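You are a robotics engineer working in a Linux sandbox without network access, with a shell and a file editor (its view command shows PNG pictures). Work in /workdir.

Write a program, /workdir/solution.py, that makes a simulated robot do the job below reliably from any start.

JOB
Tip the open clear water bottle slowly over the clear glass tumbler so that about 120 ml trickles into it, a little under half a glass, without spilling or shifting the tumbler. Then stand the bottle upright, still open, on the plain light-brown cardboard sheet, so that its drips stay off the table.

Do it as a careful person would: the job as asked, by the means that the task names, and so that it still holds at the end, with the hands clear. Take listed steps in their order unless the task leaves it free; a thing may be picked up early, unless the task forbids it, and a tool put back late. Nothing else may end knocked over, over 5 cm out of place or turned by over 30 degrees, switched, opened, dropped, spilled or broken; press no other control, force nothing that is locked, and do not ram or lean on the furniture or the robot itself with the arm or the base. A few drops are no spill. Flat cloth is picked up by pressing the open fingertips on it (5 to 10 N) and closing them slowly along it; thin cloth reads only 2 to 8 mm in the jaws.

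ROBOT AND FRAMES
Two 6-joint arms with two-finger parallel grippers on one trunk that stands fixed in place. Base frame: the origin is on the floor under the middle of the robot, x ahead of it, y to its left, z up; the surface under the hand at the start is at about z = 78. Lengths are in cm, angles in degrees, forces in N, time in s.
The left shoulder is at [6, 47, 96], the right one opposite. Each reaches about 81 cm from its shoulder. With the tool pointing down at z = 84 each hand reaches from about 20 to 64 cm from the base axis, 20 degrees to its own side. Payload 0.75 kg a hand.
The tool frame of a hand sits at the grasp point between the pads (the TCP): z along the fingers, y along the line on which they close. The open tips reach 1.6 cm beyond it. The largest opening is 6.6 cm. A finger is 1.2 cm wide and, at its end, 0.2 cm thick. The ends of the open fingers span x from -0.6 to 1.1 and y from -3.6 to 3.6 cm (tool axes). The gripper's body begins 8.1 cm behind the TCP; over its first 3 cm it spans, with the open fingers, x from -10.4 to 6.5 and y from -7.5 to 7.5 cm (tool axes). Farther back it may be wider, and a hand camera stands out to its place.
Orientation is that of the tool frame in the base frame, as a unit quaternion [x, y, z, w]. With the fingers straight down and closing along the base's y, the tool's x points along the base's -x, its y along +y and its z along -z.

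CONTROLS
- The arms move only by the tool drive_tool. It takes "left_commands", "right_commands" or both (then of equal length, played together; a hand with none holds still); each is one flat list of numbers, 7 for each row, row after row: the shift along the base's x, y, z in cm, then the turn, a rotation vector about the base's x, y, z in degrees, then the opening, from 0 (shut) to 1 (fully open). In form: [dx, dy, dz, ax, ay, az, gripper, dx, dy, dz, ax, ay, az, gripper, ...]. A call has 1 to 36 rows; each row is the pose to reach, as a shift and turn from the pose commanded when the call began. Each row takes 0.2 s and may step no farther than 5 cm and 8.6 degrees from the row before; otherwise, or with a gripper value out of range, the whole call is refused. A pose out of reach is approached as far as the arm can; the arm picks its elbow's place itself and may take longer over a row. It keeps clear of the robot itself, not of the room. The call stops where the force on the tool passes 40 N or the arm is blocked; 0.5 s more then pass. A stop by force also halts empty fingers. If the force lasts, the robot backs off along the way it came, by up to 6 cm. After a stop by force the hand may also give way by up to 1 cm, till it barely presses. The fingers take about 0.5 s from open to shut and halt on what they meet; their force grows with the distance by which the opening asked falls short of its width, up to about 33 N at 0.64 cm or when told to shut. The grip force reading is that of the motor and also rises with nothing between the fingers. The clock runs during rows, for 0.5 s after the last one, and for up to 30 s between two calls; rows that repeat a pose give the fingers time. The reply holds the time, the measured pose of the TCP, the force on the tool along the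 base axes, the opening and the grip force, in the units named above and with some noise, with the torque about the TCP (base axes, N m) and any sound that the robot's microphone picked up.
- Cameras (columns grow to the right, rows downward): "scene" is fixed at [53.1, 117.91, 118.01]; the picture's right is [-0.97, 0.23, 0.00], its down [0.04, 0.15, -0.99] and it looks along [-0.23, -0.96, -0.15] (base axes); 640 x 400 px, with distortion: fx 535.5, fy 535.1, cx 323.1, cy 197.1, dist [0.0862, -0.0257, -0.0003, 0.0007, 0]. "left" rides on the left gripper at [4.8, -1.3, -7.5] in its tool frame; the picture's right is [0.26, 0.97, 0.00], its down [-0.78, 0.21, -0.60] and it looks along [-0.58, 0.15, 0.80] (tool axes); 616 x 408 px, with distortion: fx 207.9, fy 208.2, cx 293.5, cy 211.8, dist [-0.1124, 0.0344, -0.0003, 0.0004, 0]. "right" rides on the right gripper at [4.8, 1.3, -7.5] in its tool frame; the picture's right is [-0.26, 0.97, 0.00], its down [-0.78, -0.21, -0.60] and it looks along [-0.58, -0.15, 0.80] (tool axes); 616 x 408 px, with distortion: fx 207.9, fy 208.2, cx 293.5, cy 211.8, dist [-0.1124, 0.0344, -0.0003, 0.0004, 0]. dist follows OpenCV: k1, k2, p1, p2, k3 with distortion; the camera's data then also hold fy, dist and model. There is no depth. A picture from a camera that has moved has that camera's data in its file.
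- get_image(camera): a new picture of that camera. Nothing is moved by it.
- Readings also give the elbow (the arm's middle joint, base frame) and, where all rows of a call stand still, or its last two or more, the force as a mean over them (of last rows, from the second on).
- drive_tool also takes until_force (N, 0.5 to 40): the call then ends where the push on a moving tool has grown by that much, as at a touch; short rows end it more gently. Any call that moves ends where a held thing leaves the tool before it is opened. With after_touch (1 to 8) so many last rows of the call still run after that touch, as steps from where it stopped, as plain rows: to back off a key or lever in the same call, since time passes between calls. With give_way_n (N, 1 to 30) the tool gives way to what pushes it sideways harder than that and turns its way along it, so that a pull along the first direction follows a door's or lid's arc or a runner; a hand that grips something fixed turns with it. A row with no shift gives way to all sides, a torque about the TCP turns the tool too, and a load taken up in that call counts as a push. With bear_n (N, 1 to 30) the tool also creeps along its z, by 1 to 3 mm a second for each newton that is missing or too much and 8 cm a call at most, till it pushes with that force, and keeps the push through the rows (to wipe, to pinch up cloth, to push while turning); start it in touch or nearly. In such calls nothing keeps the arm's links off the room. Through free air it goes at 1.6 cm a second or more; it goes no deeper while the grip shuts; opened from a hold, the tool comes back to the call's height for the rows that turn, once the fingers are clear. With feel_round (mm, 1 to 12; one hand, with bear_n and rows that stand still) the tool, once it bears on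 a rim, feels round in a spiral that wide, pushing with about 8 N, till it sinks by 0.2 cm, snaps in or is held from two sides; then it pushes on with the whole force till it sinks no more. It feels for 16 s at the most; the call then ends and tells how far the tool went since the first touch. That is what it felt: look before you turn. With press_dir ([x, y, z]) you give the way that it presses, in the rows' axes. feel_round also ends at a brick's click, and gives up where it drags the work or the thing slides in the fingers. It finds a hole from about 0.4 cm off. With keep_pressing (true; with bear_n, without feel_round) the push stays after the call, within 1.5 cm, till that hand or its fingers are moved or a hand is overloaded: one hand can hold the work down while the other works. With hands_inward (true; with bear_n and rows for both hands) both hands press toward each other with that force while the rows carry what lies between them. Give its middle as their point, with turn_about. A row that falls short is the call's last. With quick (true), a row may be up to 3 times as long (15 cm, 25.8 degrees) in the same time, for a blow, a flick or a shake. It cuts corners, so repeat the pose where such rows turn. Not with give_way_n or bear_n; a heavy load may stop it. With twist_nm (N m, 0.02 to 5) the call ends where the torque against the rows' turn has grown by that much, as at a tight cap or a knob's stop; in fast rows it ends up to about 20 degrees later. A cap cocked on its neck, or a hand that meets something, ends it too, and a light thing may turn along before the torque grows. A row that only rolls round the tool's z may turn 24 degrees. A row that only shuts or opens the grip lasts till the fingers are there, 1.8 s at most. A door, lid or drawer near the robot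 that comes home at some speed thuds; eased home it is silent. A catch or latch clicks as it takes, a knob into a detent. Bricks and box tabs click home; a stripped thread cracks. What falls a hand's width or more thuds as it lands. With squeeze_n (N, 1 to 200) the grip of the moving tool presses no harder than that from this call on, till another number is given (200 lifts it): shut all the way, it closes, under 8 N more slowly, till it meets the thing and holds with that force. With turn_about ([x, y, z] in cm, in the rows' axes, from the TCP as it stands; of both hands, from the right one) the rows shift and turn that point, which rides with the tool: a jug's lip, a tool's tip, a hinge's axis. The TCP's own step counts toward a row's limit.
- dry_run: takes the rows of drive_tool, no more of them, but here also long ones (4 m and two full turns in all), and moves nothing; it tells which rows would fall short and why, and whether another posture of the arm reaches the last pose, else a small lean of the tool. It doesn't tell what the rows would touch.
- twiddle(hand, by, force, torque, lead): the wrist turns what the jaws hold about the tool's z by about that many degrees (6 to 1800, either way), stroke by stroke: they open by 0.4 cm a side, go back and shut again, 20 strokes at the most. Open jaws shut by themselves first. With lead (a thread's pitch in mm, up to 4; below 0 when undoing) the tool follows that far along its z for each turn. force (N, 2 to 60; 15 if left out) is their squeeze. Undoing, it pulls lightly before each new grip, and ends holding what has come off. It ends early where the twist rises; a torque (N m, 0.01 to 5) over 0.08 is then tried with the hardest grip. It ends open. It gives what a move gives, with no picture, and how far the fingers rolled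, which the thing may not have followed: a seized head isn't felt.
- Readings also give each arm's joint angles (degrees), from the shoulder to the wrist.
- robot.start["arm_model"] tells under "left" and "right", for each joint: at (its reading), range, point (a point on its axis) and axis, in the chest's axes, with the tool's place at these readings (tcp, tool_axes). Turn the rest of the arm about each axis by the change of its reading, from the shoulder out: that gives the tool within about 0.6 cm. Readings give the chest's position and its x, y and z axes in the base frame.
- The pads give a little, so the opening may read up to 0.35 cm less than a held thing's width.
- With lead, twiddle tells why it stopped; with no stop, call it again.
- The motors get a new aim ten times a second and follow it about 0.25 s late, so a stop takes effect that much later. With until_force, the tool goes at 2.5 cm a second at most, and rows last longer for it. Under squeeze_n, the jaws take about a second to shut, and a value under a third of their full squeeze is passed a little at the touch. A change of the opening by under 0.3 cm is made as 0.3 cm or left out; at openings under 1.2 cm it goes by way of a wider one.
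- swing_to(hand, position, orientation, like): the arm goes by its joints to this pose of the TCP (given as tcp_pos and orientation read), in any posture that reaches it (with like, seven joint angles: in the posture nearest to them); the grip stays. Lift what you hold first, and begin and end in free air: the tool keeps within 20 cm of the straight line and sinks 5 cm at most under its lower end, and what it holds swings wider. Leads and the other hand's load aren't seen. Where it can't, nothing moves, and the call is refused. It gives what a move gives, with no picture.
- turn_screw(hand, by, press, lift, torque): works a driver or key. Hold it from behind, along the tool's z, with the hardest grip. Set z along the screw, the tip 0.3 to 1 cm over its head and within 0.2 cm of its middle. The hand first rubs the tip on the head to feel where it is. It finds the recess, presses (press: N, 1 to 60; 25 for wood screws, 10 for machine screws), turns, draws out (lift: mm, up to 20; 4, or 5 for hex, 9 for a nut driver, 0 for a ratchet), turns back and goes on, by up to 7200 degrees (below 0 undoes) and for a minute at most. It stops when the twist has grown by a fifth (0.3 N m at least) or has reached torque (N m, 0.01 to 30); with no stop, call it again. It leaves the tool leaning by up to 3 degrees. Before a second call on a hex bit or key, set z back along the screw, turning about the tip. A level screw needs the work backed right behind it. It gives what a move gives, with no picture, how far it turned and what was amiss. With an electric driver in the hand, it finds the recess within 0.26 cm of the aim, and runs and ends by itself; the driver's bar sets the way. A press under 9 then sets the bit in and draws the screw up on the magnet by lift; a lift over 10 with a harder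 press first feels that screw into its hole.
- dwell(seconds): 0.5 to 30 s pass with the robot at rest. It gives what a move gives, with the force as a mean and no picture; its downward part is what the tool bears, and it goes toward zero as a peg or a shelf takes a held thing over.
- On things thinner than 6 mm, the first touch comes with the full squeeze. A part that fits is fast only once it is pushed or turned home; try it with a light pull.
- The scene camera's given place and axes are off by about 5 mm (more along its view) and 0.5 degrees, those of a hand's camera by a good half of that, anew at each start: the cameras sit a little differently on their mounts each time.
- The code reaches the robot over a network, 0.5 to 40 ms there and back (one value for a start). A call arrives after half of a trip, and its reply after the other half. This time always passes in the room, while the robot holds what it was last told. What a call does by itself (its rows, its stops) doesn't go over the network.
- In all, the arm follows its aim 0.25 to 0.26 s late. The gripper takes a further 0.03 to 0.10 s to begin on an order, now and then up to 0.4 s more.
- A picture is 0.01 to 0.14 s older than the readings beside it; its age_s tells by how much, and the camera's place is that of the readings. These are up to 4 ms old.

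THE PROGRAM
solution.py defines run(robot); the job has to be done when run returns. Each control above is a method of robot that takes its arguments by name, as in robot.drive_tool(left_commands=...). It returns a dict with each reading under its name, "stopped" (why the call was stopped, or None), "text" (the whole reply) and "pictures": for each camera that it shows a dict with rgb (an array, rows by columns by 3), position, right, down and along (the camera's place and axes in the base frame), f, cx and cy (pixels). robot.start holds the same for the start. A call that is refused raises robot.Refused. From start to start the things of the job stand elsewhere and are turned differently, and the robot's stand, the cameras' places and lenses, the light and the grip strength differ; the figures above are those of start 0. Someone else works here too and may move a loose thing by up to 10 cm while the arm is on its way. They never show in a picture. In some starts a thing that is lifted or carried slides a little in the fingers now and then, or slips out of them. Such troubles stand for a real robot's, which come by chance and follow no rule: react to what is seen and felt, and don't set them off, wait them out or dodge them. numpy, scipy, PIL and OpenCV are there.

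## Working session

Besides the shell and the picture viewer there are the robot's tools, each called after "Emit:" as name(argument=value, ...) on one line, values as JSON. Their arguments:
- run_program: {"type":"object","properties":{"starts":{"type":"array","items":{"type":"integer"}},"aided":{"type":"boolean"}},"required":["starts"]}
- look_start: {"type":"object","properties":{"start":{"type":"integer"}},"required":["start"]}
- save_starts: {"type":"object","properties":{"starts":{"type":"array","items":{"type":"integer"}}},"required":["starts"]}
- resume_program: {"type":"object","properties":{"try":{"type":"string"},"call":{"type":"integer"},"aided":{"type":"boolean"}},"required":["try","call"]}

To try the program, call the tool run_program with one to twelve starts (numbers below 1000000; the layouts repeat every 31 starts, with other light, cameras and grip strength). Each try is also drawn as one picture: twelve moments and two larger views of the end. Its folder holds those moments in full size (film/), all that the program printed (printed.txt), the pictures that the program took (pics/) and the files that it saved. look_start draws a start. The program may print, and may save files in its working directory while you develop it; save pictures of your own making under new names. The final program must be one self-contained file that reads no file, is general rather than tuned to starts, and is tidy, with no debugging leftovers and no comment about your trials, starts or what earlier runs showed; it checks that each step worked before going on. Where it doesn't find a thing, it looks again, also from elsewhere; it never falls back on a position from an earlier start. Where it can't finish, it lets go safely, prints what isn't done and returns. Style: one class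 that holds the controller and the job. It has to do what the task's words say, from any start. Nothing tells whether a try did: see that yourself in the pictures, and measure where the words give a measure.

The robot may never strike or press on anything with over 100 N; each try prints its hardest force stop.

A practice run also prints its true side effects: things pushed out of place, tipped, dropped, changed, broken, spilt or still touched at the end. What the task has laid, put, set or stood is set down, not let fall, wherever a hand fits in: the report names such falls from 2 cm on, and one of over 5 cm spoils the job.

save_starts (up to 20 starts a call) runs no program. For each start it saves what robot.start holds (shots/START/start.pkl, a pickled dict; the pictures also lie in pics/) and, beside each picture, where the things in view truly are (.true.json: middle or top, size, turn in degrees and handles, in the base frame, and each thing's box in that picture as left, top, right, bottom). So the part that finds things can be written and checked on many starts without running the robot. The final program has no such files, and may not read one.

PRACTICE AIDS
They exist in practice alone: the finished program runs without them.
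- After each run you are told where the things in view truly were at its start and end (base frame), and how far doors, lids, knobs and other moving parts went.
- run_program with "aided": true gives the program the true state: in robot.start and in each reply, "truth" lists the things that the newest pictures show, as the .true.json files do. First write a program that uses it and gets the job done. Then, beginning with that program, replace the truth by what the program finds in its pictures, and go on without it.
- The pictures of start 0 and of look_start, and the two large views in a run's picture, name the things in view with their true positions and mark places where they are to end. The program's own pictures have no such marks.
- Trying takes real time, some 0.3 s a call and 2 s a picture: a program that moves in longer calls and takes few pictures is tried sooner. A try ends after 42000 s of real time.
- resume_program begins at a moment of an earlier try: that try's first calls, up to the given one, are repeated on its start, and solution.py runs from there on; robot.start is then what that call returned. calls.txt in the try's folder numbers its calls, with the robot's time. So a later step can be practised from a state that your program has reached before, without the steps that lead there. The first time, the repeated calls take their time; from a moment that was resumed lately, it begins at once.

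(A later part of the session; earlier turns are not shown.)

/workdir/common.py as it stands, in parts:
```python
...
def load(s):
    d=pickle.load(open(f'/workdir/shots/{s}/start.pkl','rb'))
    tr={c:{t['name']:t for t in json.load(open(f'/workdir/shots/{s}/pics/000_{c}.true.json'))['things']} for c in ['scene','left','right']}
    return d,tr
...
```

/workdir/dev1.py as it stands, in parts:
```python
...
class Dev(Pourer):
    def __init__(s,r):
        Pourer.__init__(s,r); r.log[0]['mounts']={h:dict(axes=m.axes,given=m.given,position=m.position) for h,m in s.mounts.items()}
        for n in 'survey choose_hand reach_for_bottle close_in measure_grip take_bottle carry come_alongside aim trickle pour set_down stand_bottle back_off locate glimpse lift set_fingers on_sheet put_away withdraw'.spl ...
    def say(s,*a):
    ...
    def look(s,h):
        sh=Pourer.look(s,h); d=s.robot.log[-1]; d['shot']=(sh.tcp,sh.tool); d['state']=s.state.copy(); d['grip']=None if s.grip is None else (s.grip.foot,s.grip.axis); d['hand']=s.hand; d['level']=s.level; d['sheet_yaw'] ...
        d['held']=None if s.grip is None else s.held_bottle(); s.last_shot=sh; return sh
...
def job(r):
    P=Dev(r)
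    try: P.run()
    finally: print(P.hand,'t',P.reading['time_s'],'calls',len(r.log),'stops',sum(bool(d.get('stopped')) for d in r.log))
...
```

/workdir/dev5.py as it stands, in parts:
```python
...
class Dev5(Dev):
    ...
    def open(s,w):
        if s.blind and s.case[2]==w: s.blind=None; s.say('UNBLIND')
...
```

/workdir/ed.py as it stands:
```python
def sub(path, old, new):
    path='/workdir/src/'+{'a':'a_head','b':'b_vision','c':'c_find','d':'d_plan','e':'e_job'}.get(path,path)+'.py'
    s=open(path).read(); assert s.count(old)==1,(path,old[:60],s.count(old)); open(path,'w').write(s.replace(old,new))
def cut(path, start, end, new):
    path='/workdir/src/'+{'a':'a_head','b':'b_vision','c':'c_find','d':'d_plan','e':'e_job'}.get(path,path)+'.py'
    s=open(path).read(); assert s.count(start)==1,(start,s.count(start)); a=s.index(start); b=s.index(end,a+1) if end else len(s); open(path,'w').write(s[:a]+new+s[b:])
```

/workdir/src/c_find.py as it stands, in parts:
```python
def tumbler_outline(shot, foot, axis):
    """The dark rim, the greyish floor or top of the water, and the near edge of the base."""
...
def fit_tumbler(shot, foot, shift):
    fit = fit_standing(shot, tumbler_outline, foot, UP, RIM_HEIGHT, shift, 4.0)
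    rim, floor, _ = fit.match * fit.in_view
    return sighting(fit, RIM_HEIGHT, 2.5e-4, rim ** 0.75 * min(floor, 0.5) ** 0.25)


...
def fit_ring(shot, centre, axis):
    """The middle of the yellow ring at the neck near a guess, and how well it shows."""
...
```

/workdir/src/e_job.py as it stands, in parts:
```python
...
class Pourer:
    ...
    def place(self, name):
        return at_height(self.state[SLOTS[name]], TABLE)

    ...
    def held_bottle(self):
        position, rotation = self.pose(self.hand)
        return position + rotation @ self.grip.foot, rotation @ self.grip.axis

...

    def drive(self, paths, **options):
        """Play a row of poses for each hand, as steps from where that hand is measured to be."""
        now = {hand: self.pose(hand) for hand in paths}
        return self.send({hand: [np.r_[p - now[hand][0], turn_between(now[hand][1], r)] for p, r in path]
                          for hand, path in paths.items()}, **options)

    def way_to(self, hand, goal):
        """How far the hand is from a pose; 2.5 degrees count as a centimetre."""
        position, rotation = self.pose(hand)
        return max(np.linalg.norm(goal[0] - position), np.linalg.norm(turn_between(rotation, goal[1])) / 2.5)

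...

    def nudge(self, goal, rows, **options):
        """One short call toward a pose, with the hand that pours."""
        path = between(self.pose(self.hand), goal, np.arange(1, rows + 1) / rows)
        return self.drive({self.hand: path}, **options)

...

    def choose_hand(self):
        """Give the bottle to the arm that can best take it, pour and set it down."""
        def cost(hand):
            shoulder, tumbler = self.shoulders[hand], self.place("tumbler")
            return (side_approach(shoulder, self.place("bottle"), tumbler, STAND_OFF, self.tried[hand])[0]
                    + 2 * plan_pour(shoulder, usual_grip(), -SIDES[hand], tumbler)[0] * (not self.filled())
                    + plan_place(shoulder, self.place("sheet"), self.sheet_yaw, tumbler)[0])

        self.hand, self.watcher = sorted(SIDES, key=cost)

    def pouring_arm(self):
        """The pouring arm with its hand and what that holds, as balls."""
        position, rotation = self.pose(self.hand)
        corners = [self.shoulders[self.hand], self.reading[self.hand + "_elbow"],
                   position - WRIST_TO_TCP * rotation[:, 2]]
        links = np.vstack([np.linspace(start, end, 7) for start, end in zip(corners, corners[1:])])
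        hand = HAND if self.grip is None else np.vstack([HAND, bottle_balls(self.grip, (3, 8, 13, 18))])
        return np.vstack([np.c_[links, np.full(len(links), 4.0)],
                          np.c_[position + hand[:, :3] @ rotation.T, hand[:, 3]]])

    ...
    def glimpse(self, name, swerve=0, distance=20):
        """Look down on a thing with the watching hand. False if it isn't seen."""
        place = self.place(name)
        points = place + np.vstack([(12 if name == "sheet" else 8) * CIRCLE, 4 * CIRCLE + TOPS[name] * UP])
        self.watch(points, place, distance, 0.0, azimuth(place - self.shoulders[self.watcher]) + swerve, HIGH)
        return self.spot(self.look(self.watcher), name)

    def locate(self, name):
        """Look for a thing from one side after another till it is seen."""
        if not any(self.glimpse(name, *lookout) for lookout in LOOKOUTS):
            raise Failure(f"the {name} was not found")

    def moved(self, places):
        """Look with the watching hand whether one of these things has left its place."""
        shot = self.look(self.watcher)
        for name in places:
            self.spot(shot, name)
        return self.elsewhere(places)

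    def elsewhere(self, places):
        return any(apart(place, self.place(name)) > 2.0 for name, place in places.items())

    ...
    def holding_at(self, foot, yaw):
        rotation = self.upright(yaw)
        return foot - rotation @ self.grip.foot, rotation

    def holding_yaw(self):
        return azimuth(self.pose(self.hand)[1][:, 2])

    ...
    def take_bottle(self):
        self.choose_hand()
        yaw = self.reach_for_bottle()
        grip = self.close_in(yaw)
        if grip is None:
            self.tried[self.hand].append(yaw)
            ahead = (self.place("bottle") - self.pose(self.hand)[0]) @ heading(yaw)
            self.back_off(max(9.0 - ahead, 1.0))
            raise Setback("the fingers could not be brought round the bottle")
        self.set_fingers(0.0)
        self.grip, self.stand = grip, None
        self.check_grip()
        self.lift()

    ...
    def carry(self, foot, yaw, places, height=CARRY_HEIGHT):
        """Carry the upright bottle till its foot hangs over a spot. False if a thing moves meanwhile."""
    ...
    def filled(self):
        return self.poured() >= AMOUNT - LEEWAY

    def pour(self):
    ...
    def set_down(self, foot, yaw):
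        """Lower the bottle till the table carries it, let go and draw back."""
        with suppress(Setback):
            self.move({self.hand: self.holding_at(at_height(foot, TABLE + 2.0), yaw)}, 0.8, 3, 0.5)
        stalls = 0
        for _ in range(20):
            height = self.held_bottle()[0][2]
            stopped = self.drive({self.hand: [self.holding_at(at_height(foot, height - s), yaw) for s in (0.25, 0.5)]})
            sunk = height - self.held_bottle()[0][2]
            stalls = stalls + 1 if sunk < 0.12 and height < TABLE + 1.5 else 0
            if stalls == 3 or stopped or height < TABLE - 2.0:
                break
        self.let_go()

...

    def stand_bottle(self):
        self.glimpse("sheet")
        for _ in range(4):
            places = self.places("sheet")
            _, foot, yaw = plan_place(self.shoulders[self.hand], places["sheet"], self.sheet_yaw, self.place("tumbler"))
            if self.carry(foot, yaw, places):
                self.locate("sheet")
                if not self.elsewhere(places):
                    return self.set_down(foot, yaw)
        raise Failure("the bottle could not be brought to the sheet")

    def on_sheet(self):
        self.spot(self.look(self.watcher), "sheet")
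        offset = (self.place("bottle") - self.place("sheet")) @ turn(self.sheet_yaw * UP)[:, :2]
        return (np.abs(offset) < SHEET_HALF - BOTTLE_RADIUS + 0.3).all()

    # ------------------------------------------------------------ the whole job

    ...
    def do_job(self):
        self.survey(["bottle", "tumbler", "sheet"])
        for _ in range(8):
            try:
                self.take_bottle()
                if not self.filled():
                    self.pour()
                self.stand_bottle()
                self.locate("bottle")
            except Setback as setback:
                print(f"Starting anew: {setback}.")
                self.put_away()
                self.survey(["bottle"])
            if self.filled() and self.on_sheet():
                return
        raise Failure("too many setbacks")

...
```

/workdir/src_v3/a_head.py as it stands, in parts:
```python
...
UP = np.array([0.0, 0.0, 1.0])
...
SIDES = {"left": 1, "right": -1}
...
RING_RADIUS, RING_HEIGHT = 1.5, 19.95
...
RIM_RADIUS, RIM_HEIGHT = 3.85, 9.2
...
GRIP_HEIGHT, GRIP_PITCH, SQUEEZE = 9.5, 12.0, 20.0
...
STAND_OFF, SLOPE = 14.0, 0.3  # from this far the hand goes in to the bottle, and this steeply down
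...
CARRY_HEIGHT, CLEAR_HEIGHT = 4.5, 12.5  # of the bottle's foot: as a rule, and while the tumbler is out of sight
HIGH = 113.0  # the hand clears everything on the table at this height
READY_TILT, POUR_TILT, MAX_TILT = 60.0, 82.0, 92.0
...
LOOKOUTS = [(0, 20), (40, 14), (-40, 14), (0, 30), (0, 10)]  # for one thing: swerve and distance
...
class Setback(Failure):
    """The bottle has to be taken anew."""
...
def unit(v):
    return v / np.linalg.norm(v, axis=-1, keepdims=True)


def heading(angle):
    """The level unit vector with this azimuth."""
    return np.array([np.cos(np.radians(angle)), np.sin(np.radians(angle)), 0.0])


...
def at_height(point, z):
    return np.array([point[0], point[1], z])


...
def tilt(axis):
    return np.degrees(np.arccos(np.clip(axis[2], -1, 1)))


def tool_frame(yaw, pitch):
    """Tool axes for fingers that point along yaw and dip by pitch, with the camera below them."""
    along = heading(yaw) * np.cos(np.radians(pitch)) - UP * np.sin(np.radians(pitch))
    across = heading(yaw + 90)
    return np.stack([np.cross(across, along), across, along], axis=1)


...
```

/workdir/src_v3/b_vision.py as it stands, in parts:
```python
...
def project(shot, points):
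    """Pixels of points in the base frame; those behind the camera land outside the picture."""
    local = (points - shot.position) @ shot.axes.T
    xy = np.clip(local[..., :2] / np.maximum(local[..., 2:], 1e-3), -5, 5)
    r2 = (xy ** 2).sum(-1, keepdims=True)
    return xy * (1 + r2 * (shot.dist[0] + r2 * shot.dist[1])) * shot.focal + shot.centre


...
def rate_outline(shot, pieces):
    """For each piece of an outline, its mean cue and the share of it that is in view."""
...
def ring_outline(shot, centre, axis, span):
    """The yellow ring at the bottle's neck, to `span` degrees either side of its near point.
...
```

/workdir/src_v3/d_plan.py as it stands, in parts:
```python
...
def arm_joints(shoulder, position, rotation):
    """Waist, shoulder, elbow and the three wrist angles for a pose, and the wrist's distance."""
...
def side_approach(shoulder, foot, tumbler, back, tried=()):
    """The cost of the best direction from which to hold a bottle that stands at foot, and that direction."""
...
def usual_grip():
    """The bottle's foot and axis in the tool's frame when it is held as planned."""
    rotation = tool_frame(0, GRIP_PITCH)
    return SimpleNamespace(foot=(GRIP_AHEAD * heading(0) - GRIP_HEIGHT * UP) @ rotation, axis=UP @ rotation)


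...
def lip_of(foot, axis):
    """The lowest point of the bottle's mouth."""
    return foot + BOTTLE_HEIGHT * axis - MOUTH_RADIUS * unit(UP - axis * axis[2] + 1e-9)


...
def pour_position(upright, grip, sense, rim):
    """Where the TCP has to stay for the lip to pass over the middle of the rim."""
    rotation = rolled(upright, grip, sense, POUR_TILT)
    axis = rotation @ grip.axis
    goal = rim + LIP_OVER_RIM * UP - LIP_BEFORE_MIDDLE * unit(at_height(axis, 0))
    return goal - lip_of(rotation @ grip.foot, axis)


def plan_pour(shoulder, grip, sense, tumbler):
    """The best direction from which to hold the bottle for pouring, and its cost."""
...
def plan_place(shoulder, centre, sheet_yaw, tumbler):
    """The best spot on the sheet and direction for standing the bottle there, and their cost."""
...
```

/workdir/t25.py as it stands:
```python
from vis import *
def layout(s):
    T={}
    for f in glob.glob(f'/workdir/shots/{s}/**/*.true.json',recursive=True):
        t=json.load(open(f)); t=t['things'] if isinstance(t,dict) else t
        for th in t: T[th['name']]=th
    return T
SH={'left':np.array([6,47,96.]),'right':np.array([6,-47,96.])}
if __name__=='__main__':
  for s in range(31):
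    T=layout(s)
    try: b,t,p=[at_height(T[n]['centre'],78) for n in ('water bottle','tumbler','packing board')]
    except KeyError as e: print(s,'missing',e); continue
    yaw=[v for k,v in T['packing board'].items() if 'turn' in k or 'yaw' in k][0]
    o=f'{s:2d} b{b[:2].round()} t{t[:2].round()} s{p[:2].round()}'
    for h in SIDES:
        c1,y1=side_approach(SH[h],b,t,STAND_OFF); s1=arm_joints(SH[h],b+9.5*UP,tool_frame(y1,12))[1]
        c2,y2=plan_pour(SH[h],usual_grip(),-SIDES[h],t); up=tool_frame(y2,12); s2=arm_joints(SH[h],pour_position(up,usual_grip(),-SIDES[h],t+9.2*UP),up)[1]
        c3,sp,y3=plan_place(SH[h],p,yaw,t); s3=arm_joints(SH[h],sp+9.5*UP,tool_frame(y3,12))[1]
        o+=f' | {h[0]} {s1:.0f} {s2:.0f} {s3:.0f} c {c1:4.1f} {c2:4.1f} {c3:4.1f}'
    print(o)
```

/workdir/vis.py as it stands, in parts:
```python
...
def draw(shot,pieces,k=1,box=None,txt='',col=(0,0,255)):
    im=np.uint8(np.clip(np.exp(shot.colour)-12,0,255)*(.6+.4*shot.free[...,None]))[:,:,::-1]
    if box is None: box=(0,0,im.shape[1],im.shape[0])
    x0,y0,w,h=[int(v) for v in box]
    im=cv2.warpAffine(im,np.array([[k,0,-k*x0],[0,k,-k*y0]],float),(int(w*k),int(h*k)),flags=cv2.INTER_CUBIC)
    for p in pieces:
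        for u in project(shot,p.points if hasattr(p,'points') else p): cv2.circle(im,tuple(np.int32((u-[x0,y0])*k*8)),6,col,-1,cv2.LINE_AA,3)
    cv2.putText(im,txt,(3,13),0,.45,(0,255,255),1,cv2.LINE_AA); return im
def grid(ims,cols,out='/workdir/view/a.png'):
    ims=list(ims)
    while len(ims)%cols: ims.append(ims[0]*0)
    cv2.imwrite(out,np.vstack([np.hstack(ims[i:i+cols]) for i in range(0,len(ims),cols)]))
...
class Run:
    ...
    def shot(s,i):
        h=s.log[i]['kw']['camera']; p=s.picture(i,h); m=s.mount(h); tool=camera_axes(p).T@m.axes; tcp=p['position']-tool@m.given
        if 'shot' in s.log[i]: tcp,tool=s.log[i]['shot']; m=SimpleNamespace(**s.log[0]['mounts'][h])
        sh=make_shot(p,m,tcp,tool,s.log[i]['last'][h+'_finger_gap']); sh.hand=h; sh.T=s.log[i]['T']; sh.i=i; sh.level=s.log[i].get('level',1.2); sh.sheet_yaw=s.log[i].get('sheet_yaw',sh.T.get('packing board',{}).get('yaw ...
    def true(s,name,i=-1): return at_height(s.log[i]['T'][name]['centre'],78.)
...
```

```bash
cd /workdir; cat t33.py; cat > t53.py <<'E'
from vis import *
S={'left':np.array([6,47,96.]),'right':np.array([6,-47,96.])}
st=pickle.load(open('shots/0/start.pkl','rb')); S={h:np.array(st['chest position'])+st['arm_model'][h]['point'][1] for h in SIDES}; print(S)
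for n in range(31):
    T={}
    for f in glob.glob(f'shots/{n}/**/*.true.json',recursive=True):
        t=json.load(open(f)); t=t['things'] if isinstance(t,dict) else t
        for th in t: T[th['name']]=th
    b,t,s=[at_height(T[k]['centre'],78) for k in('water bottle','tumbler','packing board')]; o=f"{n:2d} b{np.round(b[:2]).astype(int)} t{np.round(t[:2]).astype(int)} s{np.round(s[:2]).astype(int)} "
    for h in SIDES:
        c,y=plan_pour(S[h],usual_grip(),-SIDES[h],t); up=tool_frame(y,GRIP_PITCH); sp=arm_joints(S[h],pour_position(up,usual_grip(),-SIDES[h],t+RIM_HEIGHT*UP),up)[1]
        o+=f"| {h[0]} {side_approach(S[h],b,t,STAND_OFF)[0]:.1f} {c:.1f}({sp:.0f}) {plan_place(S[h],s,T['packing board']['yaw'],t)[0]:.1f} "
    print(o)
E
python3 t53.py
```

```text
from t25 import *
import time
def mingap(poses,t,g):
    balls=np.vstack([HAND,bottle_balls(g,(0,4,8))]); m=99
    for p,R in poses:
        c=p+balls[:,:3]@R.T; m=min(m,(np.hypot(np.maximum(np.hypot(*(c-t).T[:2])-RIM_RADIUS,0),np.maximum(c[:,2]-TABLE-RIM_HEIGHT,0))-balls[:,3]).min())
    return m
def plan(b,t,p,yaw,carry=True):
    g=usual_grip(); C={h:(side_approach(SH[h],b,t,STAND_OFF),plan_pour(SH[h],g,-SIDES[h],t),plan_place(SH[h],p,yaw,t)) for h in SIDES}
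    h=min(C,key=lambda h:C[h][0][0]+2*C[h][1][0]+C[h][2][0]); (c1,y1),(c2,y2),(c3,sp,y3)=C[h]
    hold=lambda f,y:(at_height(f,78+5)-tool_frame(y,12)@g.foot,tool_frame(y,12))
    A=hold(b,y1); s1=arm_joints(SH[h],A[0]-5*UP,A[1])[1]; sl=plan_slide(SH[h],A[0]-5*UP,A[1],g,t); A=(A[0]+sl,A[1])
    up=tool_frame(y2,12); B=hold(pour_position(up,g,-SIDES[h],t+9.2*UP)+up@g.foot,y2); Cc=hold(sp,y3)
    o=f'{h[0]} c {c1:.0f} {c2:.0f} {c3:.0f} span {s1:.0f} sl{np.linalg.norm(sl):.0f} {arm_joints(SH[h],*B)[1]:.0f} {arm_joints(SH[h],*Cc)[1]:.0f}'
    for s,e in ((A,B),(B,Cc)) if carry else ():
        st=plan_carry(SH[h],s,e,g,t); w=waypoints(st,1.); o+=f' | {len(st)-2}{"^" if st[1][0][2]>97 else ""} gap {mingap(w,t,g):.1f} sp {max(arm_joints(SH[h],*q)[1] for q in w):.0f}'
    return o,(c1,c2,c3)
if __name__=='__main__':
  for s in range(31):
    T=layout(s); b,t,p=[at_height(T[n]['centre'],78) for n in ('water bottle','tumbler','packing board')]
    yaw=[v for k,v in T['packing board'].items() if 'turn' in k or 'yaw' in k][0]; t0=time.time()
    print(s,plan(b,t,p,yaw)[0])
  print(time.time()-t0)
{'left': array([ 6.01, 47.  , 96.  ]), 'right': array([  6.01, -47.  ,  96.  ])}
 0 b[46 10] t[34 26] s[ 36 -24] | l 1.4 0.0(25) 3.5 | r 0.3 21.6(57) 1.7 
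 1 b[50 -1] t[52 15] s[ 43 -24] | l 0.1 0.0(40) 5.0 | r 0.0 11.5(56) 0.3 
 2 b[53  9] t[41 12] s[ 37 -28] | l 43.9 0.0(35) 9.3 | r 6.4 0.1(48) 2.3 
 3 b[53 -7] t[36  8] s[ 36 -28] | l 2.4 0.0(34) 36.6 | r 0.0 0.0(47) 3.1 
 4 b[31  2] t[53  9] s[ 35 -25] | l 0.6 0.0(45) 3.6 | r 0.1 2.3(52) 3.2 
 5 b[56 -1] t[43 28] s[ 34 -14] | l 0.3 0.0(27) 0.0 | r 0.0 235.0(62) 0.3 
 6 b[48  5] t[33 15] s[ 36 -20] | l 3.7 0.0(27) 1.0 | r 0.0 0.1(48) 1.1 
 7 b[46 -3] t[32  9] s[ 36 -28] | l 3.7 0.0(31) 6.0 | r 0.0 0.0(46) 3.4 
 8 b[50  8] t[58 22] s[ 35 -15] | l 0.0 0.0(42) 0.0 | r 0.5 460.3(66) 0.3 
 9 b[52 -9] t[60 14] s[ 33 -18] | l 1.1 0.0(47) 0.4 | r 0.0 134.4(60) 1.6 
10 b[ 52 -11] t[49  9] s[ 38 -31] | l 3.6 0.0(42) 26.2 | r 0.0 0.2(49) 3.5 
11 b[25  5] t[26 20] s[ 31 -16] | l 112.2 0.0(26) 0.0 | r 0.1 0.2(49) 1.2 
12 b[39  7] t[62  9] s[ 43 -17] | l 0.4 0.0(48) 1.1 | r 0.0 26.4(58) 0.2 
13 b[47 14] t[33 12] s[ 35 -24] | l 1.4 0.0(30) 3.5 | r 5.7 0.0(48) 2.2 
14 b[50  2] t[33 11] s[ 34 -14] | l 0.7 0.0(30) 0.0 | r 0.0 0.0(47) 0.3 
15 b[42 -3] t[37 15] s[ 34 -24] | l 0.9 0.0(30) 2.8 | r 0.1 0.1(49) 2.3 
16 b[55  6] t[54 18] s[ 39 -25] | l 7.0 0.0(41) 4.8 | r 1.1 101.5(60) 1.4 
17 b[28  2] t[48 15] s[ 32 -24] | l 0.7 0.0(38) 2.7 | r 0.2 5.7(54) 3.4 
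18 b[48 -5] t[52 11] s[ 37 -24] | l 0.2 0.0(43) 3.3 | r 0.0 3.2(53) 2.1 
19 b[45  8] t[38 23] s[ 32 -11] | l 5.7 0.0(26) 0.0 | r 0.0 9.3(55) 0.2 
20 b[42  2] t[30  6] s[ 32 -30] | l 9.8 0.0(32) 6.4 | r 0.2 0.0(43) 8.5 
21 b[35  8] t[50 12] s[ 42 -24] | l 1.1 0.0(41) 5.1 | r 0.0 2.9(52) 0.5 
22 b[50  4] t[33  8] s[ 34 -21] | l 0.2 0.0(33) 1.6 | r 0.0 0.0(45) 1.9 
23 b[61 -4] t[41 22] s[ 42 -13] | l 3.1 0.0(29) 0.2 | r 0.3 12.9(56) 0.1 
24 b[33 13] t[50 10] s[ 37 -14] | l 3.7 0.0(42) 0.0 | r 0.0 1.1(51) 0.2 
25 b[49  0] t[28 14] s[ 34 -11] | l 0.1 0.0(27) 0.1 | r 0.0 0.0(48) 0.2 
26 b[35 10] t[41 26] s[ 42 -22] | l 1.8 0.0(27) 3.8 | r 0.0 109.8(60) 0.2 
27 b[ 46 -12] t[53  5] s[ 33 -33] | l 0.8 0.0(47) 34.4 | r 0.2 0.2(49) 9.0 
28 b[55 -6] t[52  7] s[ 40 -20] | l 19.2 0.0(46) 2.3 | r 0.0 0.5(50) 0.3 
29 b[33 10] t[43 24] s[ 39 -20] | l 4.7 0.0(29) 1.8 | r 0.0 90.3(59) 0.5 
30 b[29 -2] t[47 17] s[ 35 -29] | l 0.1 0.0(35) 6.3 | r 0.7 8.2(55) 4.2 
```

```bash
cd /workdir; python3 - <<'E'
from ed import *
cut('e','    def choose_hand(self):','    def pouring_arm(','''    def effort(self, hand):
        """How awkward it is for this arm to take the bottle and do what is left of the job."""
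        shoulder, tumbler = self.shoulders[hand], self.place("tumbler")
        taking = side_approach(shoulder, self.place("bottle"), tumbler, STAND_OFF, self.tried[hand])[0]
        placing = plan_place(shoulder, self.place("sheet"), self.sheet_yaw, tumbler)[0]
        if self.filled():
            return taking + placing
        return taking + 2 * plan_pour(shoulder, usual_grip(), -SIDES[hand], tumbler)[0] + min(placing, RELAY)

''')
sub('e','''        self.choose_hand()
''','''        self.hand, self.watcher = sorted(SIDES, key=self.effort)
''')
sub('e','''                    self.pour()
                self.stand_bottle()
''','''                    self.pour()
                    if self.effort(self.hand) > self.effort(self.watcher) + RELAY:
                        raise Setback("the other arm has to take the bottle to the sheet")
                self.stand_bottle()
''')
sub('a','''HIGH = 113.0''','''RELAY = 18.0  # the planning cost of leaving the bottle for the other arm
HIGH = 113.0''')
sub('e','''        """One short call toward a pose, with the hand that pours."""
''','''        """One short call toward a pose, with the hand that pours."""
        rows = int(np.clip(np.ceil(self.way_to(self.hand, goal) / 2), rows, 36))
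''')
sub('e','''    def nudge(self, goal, rows, **options):''','''    def nudge(self, goal, rows):''')
sub('e','''        return self.drive({self.hand: path}, **options)''','''        return self.drive({self.hand: path})''')
sub('e','''    def drive(self, paths, **options):''','''    def drive(self, paths):''')
sub('e','''                          for hand, path in paths.items()}, **options)''','''                          for hand, path in paths.items()})''')
sub('e','''self.drive({self.hand: [self.holding_at(at_height(foot, height - s), yaw) for s in (0.25, 0.5)]})''','''self.nudge(self.holding_at(at_height(foot, height - 0.5), yaw), 2)''')
cut('e','    def locate(self, name):','    def moved(','''    def seek(self, name, lookouts=LOOKOUTS):
        """Look for a thing from one side after another. False if it isn't seen."""
        return any(self.glimpse(name, *lookout) for lookout in lookouts)

    def locate(self, name):
        if not self.seek(name):
            raise Setback(f"the {name} is not where it was")

''')
cut('e','    def stand_bottle(self):','    def on_sheet(','''    def stand_bottle(self):
        """Set the bottle on the sheet. Where the hand hides that, the bottle is taken aside for a look."""
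        aside = self.held_bottle()[0], self.holding_yaw()
        self.glimpse("sheet")
        for attempt in range(5):
            places = self.places("sheet")
            _, foot, yaw = plan_place(self.shoulders[self.hand], places["sheet"], self.sheet_yaw, self.place("tumbler"))
            if not self.carry(foot, yaw, places):
                continue
            if not self.seek("sheet", LOOKOUTS[:3]) and attempt < 2:
                self.carry(*aside, {})
                self.locate("sheet")
            elif not self.elsewhere(places):
                return self.set_down(foot, yaw)
        raise Setback("the bottle could not be brought to the sheet")

''')
E
sed -i 's/survey choose_hand reach/survey reach/' dev1.py
cut -c1-200 runs/025_start87/say.txt | grep -v "measure_grip" | grep -v "^\[[0-9 .]*\]   tilt" | sed -n 1,40p | cut -c1-150; echo; grep -n -B4 "trickle " runs/025_start73/say.txt | cut -c1-170
```

```text
[16 15.4] survey  -> None None b[2.73 1.01] t[-0.38  0.03] s[-0.27 -0.11]
[16 15.4] choose_hand  -> None left
[25 27.2] reach_for_bottle  -> -54.85311825015439 left
[25 27.2] UNBLIND
[38 35.7] close_in  -> ok left TRUE [49.1, 0.4, 88.6] 0
[39 37.5] set_fingers  -> None left
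[47 42.6] lift  -> None left gap 5.67 grip [-0.   0.2  0.3] [-0. -1.  0.] mid [50.7  1.6 92.4] tilt 0.7
[47 42.6] take_bottle  -> None left
[49 46.0] glimpse ['tumbler'] -> True left
[61 54.0] carry  -> True left
[66 58.8] come_alongside  -> ok left gap 5.67 grip [-0.   0.1  0.3] [ 0. -1. -0.] mid [39.3 18.6 93.3] tilt 0.4 match [0.29 0.43 0.43]
[73 66.6] aim  -> False left gap 5.66 grip [0.1 0.1 0.1] [ 0. -3. -1.] mid [38.5 18.5 90.8] tilt 59.1
[83 78.5] glimpse ['tumbler'] -> True left
[85 78.5] carry  -> True left
[90 83.5] come_alongside  -> ok left gap 5.64 grip [0.1 0.2 0.2] [ 0. -3. -1.] mid [39.4 18.9 93.6] tilt 0.6 match [0.34 0.46 0.45]
[97 91.4] aim  -> False left gap 5.66 grip [0.2 0.1 0.1] [ 0. -4. -1.] mid [38.5 18.2 90.7] tilt 59.9
[106 102.3] glimpse ['tumbler'] -> True left
[108 102.3] carry  -> True left
[113 107.5] come_alongside  -> ok left gap 5.61 grip [0.2 0.2 0.1] [-0. -4.  0.] mid [39.3 18.6 93.5] tilt 0.9 match [0.31 0.46 0.43]
[120 115.7] aim  -> False left gap 5.61 grip [0.2 0.1 0.1] [ 0. -4. -1.] mid [38.5 17.8 90.8] tilt 59.7
[130 127.3] glimpse ['tumbler'] -> True left
[132 127.3] carry  -> True left
[136 132.1] come_alongside  -> ok left gap 5.61 grip [0.2 0.2 0.1] [ 0. -4. -0.] mid [39.3 18.2 93.6] tilt 0.9 match [0.29 0.49 0.47]
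[144 142.8] SHORT {'left': np.float64(0.6)} ['move', 'aim']
[149 144.1] aim  -> True left gap 5.61 grip [0.4 0.1 0.1] [-0. -5.  0.] mid [38.8 16.7 90.7] tilt 59.9
[246 184.9] trickle  -> True left gap 5.61 grip [0.4 0.1 0.1] [-0. -5.  0.] mid [39.1 16.4 91.7] tilt 60.5 level 4.35 vol 120
[252 191.7] pour  -> None left
[257 198.8] glimpse ['sheet'] -> True left
[286 217.3] carry  -> True left
[289 219.4] glimpse ['sheet'] -> False left
[291 220.9] glimpse ['sheet'] -> True left
[291 220.9] locate ['sheet'] -> None left
[299 229.6] set_fingers  -> None left
[307 238.2] back_off  -> None left
[307 238.2] set_down  -> None left
[307 238.2] stand_bottle  -> None left TRUE [32.1, -11.7, 88.9] 0
[309 239.7] glimpse ['bottle'] -> True left
[309 239.7] locate ['bottle'] -> None left
[310 239.7] on_sheet  -> True left
[310 239.7] put_away  -> None left

58-[160 124.3]   tilt 81.8 (82) wet 0.242 level 2.55 True vol 50 rate 4.2 lip [ 0.47 -0.27  3.5 ] off [-0.    0.02 -0.07]
59-[162 125.1]   tilt 82.6 (82) wet 0.235 level 2.60 True vol 52 rate 3.3 lip [ 0.38 -0.27  3.45] off [ 0.    0.03 -0.05]
60-[164 125.8]   tilt 82.5 (82) wet 0.235 level 2.95 True vol 65 rate 6.4 lip [ 0.35 -0.3   3.44] off [-0.    0.02 -0.08]
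61-[166 126.8]   tilt 82.9 (83) wet 0.231 level 3.15 True vol 73 rate 8.1 lip [ 0.38 -0.36  3.2 ] off [-0.01  0.01 -0.09]
62:[172 132.9] trickle  -> False right gap 5.64 grip [ 0.2 -0.1  0.3] [-0. -4.  0.] mid [35.9 14.5 91. ] tilt 60.9 level 3.25 vol 77
--
106-[265 202.5]   tilt 83.9 (84) wet 0.011 level 4.10 True vol 110 rate 5.7 lip [ 0.55 -0.93  2.84] off [ 0.07 -0.03  0.21]
107-[267 203.2]   tilt 83.9 (84) wet 0.017 level 4.15 True vol 112 rate 4.8 lip [ 0.56 -0.94  2.87] off [ 0.07 -0.03  0.24]
108-[269 204.0]   tilt 83.9 (84) wet 0.016 level 4.20 True vol 114 rate 3.9 lip [ 0.55 -0.94  2.87] off [ 0.07 -0.03  0.23]
109-[271 204.8]   tilt 84.3 (84) wet 0.020 level 4.35 True vol 120 rate 4.4 lip [ 0.58 -0.94  2.83] off [ 0.07 -0.03  0.24]
110:[275 210.2] trickle  -> True right gap 5.63 grip [ 0.2 -0.1  0.3] [-0. -4.  1.] mid [36.6 10.9 89.9] tilt 61.0 level 4.20 vol 114
```

```bash
cd /workdir; cat > t54.py <<'E'
from vis import *
import sys
ims=[]
for a in sys.argv[1:]:
    name,i=a.split(':'); i=int(i); r=Run(name)
    while r.log[i]['call']!='get_image' or r.log[i]['kw']['camera']==r.log[i]['hand']: i-=1
    sh=r.shot(i); d=r.log[i]; k=max(j for j in range(i+1) if 'scene' in r.log[j]); tf,ta=r.log[k]['scene']
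    ft,ax=d['held']; exp=ft+RING_HEIGHT*ax; c,m=fit_ring(sh,exp,ax); ray=unit(c-sh.position); seen=c-exp; off=seen-ray*(ray@seen)
    s0=r.shot(k); m0=rate_outline(s0,tumbler_outline(s0,tf,ta))[0]; m1=rate_outline(sh,tumbler_outline(sh,tf,ta))[0]
    print(a,i,'ring',round(m,2),off,'tumbler',m0,m1,'lip',lip_of(ft,ax)+off-tf-RIM_HEIGHT*ta,round(tilt(ax)))
    u=project(sh,tf+9*UP); ims.append(draw(sh,tumbler_outline(sh,tf,ta)+[ring_outline(sh,c,ax,175)],1.6,(u[0]-150,u[1]-120,300,240),txt=a))
grid(ims,2)
E
python3 t54.py 025_start87:73 025_start87:97 025_start87:120 025_start87:149 025_start73:166 025_start73:168
```

```text
025_start87:73 73 ring 0.13 [ 0.34 -0.32 -0.41] tumbler [0.29 0.43 0.43] [0.17 0.44 0.44] lip [2.37 0.04 7.67] 59
025_start87:97 97 ring 0.14 [ 0.32 -0.32 -0.88] tumbler [0.34 0.46 0.45] [0.21 0.44 0.46] lip [ 2.35 -0.22  6.94] 60
025_start87:120 120 ring 0.11 [ 0.49 -0.51 -0.74] tumbler [0.31 0.46 0.43] [0.19 0.44 0.45] lip [ 2.53 -0.76  7.17] 60
025_start87:149 149 ring 0.4 [-0.4   0.78  0.07] tumbler [0.29 0.49 0.47] [0.31 0.48 0.49] lip [ 2.16 -0.52  7.82] 60
025_start73:166 166 ring 0.36 [ 0.    0.03 -0.07] tumbler [0.41 0.33 0.07] [0.18 0.49 0.06] lip [ 0.39 -0.34  3.22] 83
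025_start73:168 168 ring 0.39 [-0.01 -0.01 -0.07] tumbler [0.41 0.33 0.07] [0.16 0.49 0.08] lip [ 0.35 -0.37  3.23] 83
```

View /workdir/view/a.png

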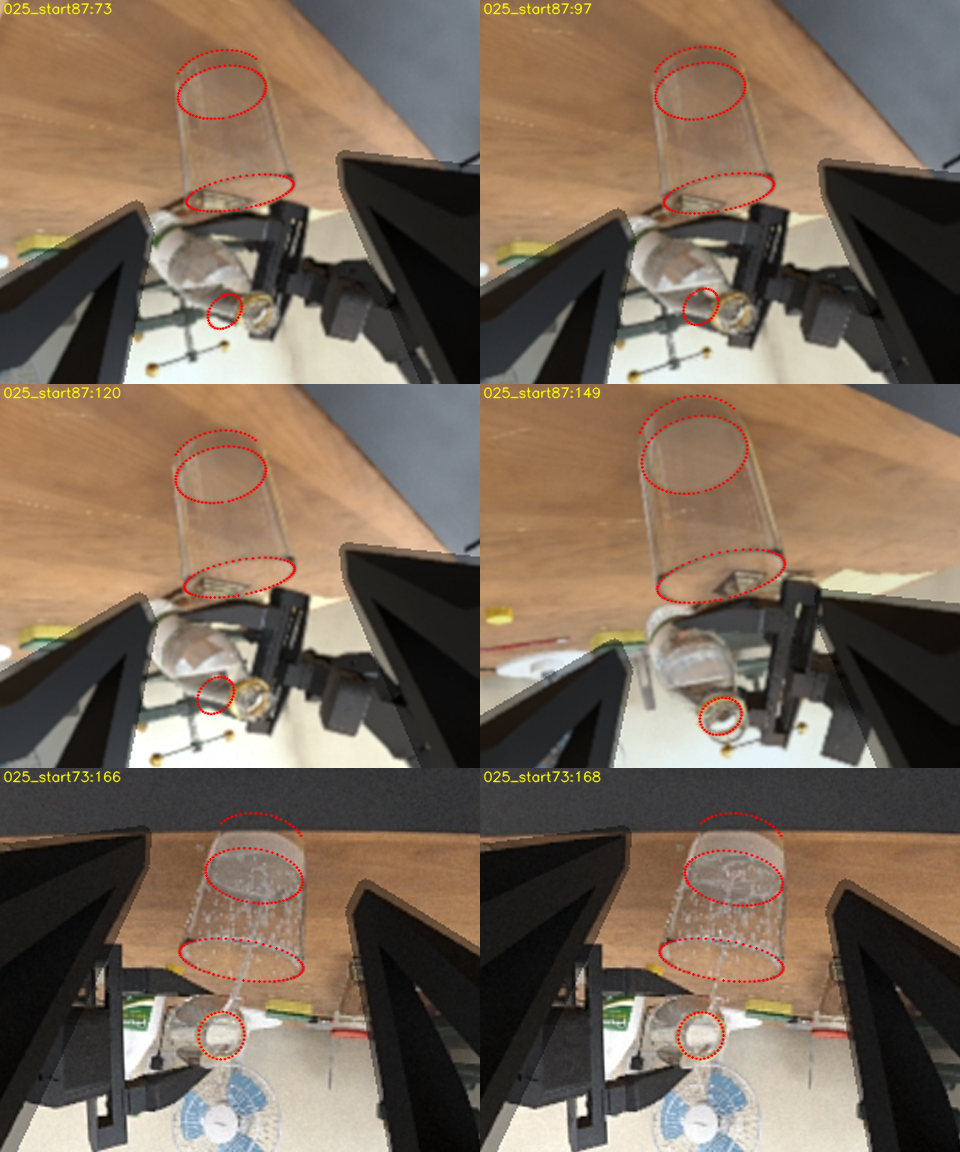

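```bash
cd /workdir; cat t36.py; python3 t36.py 025; python3 t36.py 024; cat > t55.py <<'E'
from vis import *
from multiprocessing import Pool
import sys
cv2.setNumThreads(1)
def one(name):
    r=Run(name); out=[]; rng=np.random.default_rng(1); cur=None
    for i,h in r.pics:
        d=r.log[i]
        if 'scene' in d: tf,ta=d['scene']; s0=r.shot(i); m0=rate_outline(s0,tumbler_outline(s0,tf,ta))[0]; cur=1; continue
        if cur and h!=d['hand'] and ('trickle' in d['where'] or 'aim' in d['where']) and i%4<2:
            sh=r.shot(i); sh.level=d.get('level',1.2); m1=rate_outline(sh,tumbler_outline(sh,tf,ta))[0]
            sft=rng.uniform(2,10)*heading(rng.uniform(0,360)); m2=rate_outline(sh,tumbler_outline(sh,tf+sft,ta))[0]
            out.append((name,i,m0,m1,m2,np.linalg.norm(sft)))
    return out
if __name__=='__main__':
    names=[os.path.basename(d) for p in sys.argv[1:] for d in sorted(glob.glob('/workdir/runs/'+p+'*')) if os.path.exists(d+'/log.pkl')]
    R=sum(Pool(2).map(one,names),[]); pickle.dump(R,open('t55.pkl','wb'))
    for nm,f in dict(sum=lambda a,b:b.sum()/a.sum(),nofloor=lambda a,b:b[::2].sum()/a[::2].sum(),old=lambda a,b:b[2]/a[2]/.6*.5 if a[2]>.25 else b[0]/a[0]/.4*.5).items():
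        s=sorted((round(f(x[2],x[3]),2),x[0][4:],x[1]) for x in R); m=np.array([f(x[2],x[4]) for x in R])
        print(nm,len(R),[(float(a),b,c) for a,b,c in s[:4]],np.quantile([a[0] for a in s],[.01,.1,.5]),'moved',np.quantile(m,[.5,.9,.97,.99,1]))
E
export OMP_NUM_THREADS=1; python3 t55.py 024 025
```

```text
from vis import *
import sys
for r in sum([runs(p+'*') for p in sys.argv[1:]],[]):
    ids=[i for i,c in r.pics if 'trickle' in r.log[i]['where']]
    if not ids: continue
    o=[]
    for i in (ids[-30] if len(ids)>30 else ids[0],ids[-2]):
        d=r.log[i]; ft,ax=d['held']; T=d['T']; c=np.array(T['water bottle']['centre']); t=at_height(T['tumbler']['centre'],87.2)
        a=unit(at_height(ax,0)); tl=np.radians(T['water bottle']['tilt']); ax2=a*np.sin(tl)+UP*np.cos(tl)
        lip=lip_of(c-10.65*ax2,ax2)-t; o.append('%5.1f %4.1f %3.1f'%(lip@a,lip@np.cross(UP,a),lip[2]))
    print(r.name[1:].replace('start',''),d['hand'][0],' | '.join(o),'view %.0f'%((azimuth(t-r.shot(i).position)-azimuth(-a)+180)%360-180),end=' ;; ')
25_65 r  -0.2 -0.0 3.6 |   0.0  0.3 2.2 view -2 ;; 25_73 r  -1.1 -1.1 7.6 |  -2.5  2.2 1.8 view -63 ;; 25_77 r  -1.2 -0.2 4.5 |  -1.0  0.2 2.8 view -9 ;; 25_81 l  -0.2 -0.3 4.1 |  -0.4 -0.4 2.7 view 25 ;; 25_82 r  -0.9 -0.0 4.3 |  -1.1  0.2 3.2 view -10 ;; 25_84 r  -0.1  0.1 3.7 |  -0.2  0.5 2.3 view -3 ;; 25_87 l   1.3  1.2 4.7 |   1.2  0.8 3.7 view 19 ;; 24_11 r  -1.9  1.1 3.9 |  -1.7  1.9 2.1 view -65 ;; 24_26 l  -1.0 -0.7 4.0 |  -0.8 -0.8 2.7 view 20 ;; 24_27 r  -1.0  0.4 3.7 |  -0.8  0.8 2.4 view -8 ;; 24_28 r  -0.7 -0.1 4.0 |  -0.7  0.2 2.5 view -1 ;; 24_29 l  -1.4  0.2 4.2 |  -1.5 -0.2 3.2 view 22 ;; 24_30 l  -1.0  0.0 4.1 |  -1.0 -0.3 2.9 view 19 ;; 24_33 r   0.1 -0.4 4.3 |   0.2 -0.1 2.8 view 7 ;; 24_35 l  -0.8 -0.1 4.1 |  -0.8 -0.5 2.9 view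 18 ;; 24_47 l  -0.0 -0.8 5.1 |  -0.0 -1.0 4.2 view 8 ;; 24_50 l  -0.5 -0.3 4.2 |  -0.5 -0.6 3.1 view 33 ;; 24_55 r  -1.4  0.3 3.6 |  -1.3  0.7 2.0 view -1 ;; 24_56 l  -0.2 -0.3 3.9 |  -0.3 -0.5 2.9 view 19 ;; sum 529 [(0.699999988079071, 'start84', 140), (0.7099999785423279, 'start84', 144), (0.7400000095367432, 'start84', 136), (0.7400000095367432, 'start84', 176)] [0.76 0.83 0.95] moved [0.25 0.41 0.51 0.59 0.9 ]
nofloor 529 [(0.4699999988079071, 'start73', 164), (0.49000000953674316, 'start73', 172), (0.5099999904632568, 'start73', 168), (0.5600000023841858, 'start73', 156)] [0.6  0.74 0.89] moved [0.24 0.4  0.51 0.59 0.96]
old 529 [(0.49000000953674316, 'start73', 168), (0.5099999904632568, 'start73', 164), (0.5299999713897705, 'start73', 148), (0.5299999713897705, 'start73', 160)] [0.57 0.8  0.84] moved [0.19 0.37 0.45 0.54 0.64]
```

```bash
cd /workdir; cat > t56.py <<'E'
from vis import *
import sys
ims=[]
for name in sys.argv[1:]:
    r=Run(name); i=[i for i,c in r.pics if 'aim' in r.log[i]['where'] and c==r.log[i]['hand']][-1]
    sh=r.shot(i); d=r.log[i]; k=max(j for j in range(i+1) if 'scene' in r.log[j]); tf,ta=r.log[k]['scene']
    f=fit_tumbler(sh,tf,1.5); print(name,i,f.point-tf-RIM_HEIGHT*ta,f.match,f.in_view,round(f.quality,2))
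    ims.append(draw(sh,tumbler_outline(sh,tf,ta),.8,txt=name))
grid(ims,2)
E
python3 t56.py 025_start73 024_start11 025_start87 024_start28 024_start47 024_start29
```

```text
025_start73 215 [-0.56  0.27  0.12] [0.   0.   0.24] [0.   0.   0.25] 0.0
024_start11 184 [-0.61 -0.4  -0.37] [0.   0.3  0.16] [0.   0.03 0.05] 0.0
025_start87 148 [ 2.   -0.52 -0.5 ] [0.   0.47 0.59] [0.   0.22 0.1 ] 0.0
024_start28 143 [ 0.86 -0.27  0.12] [0.   0.66 0.07] [0.   0.15 0.2 ] 0.0
024_start47 101 [ 0.84  0.19 -0.46] [0.   0.55 0.57] [0.   0.13 0.1 ] 0.0
024_start29 81 [ 0.53 -0.42  0.51] [0.   0.   0.26] [0.   0.   0.15] 0.0
```

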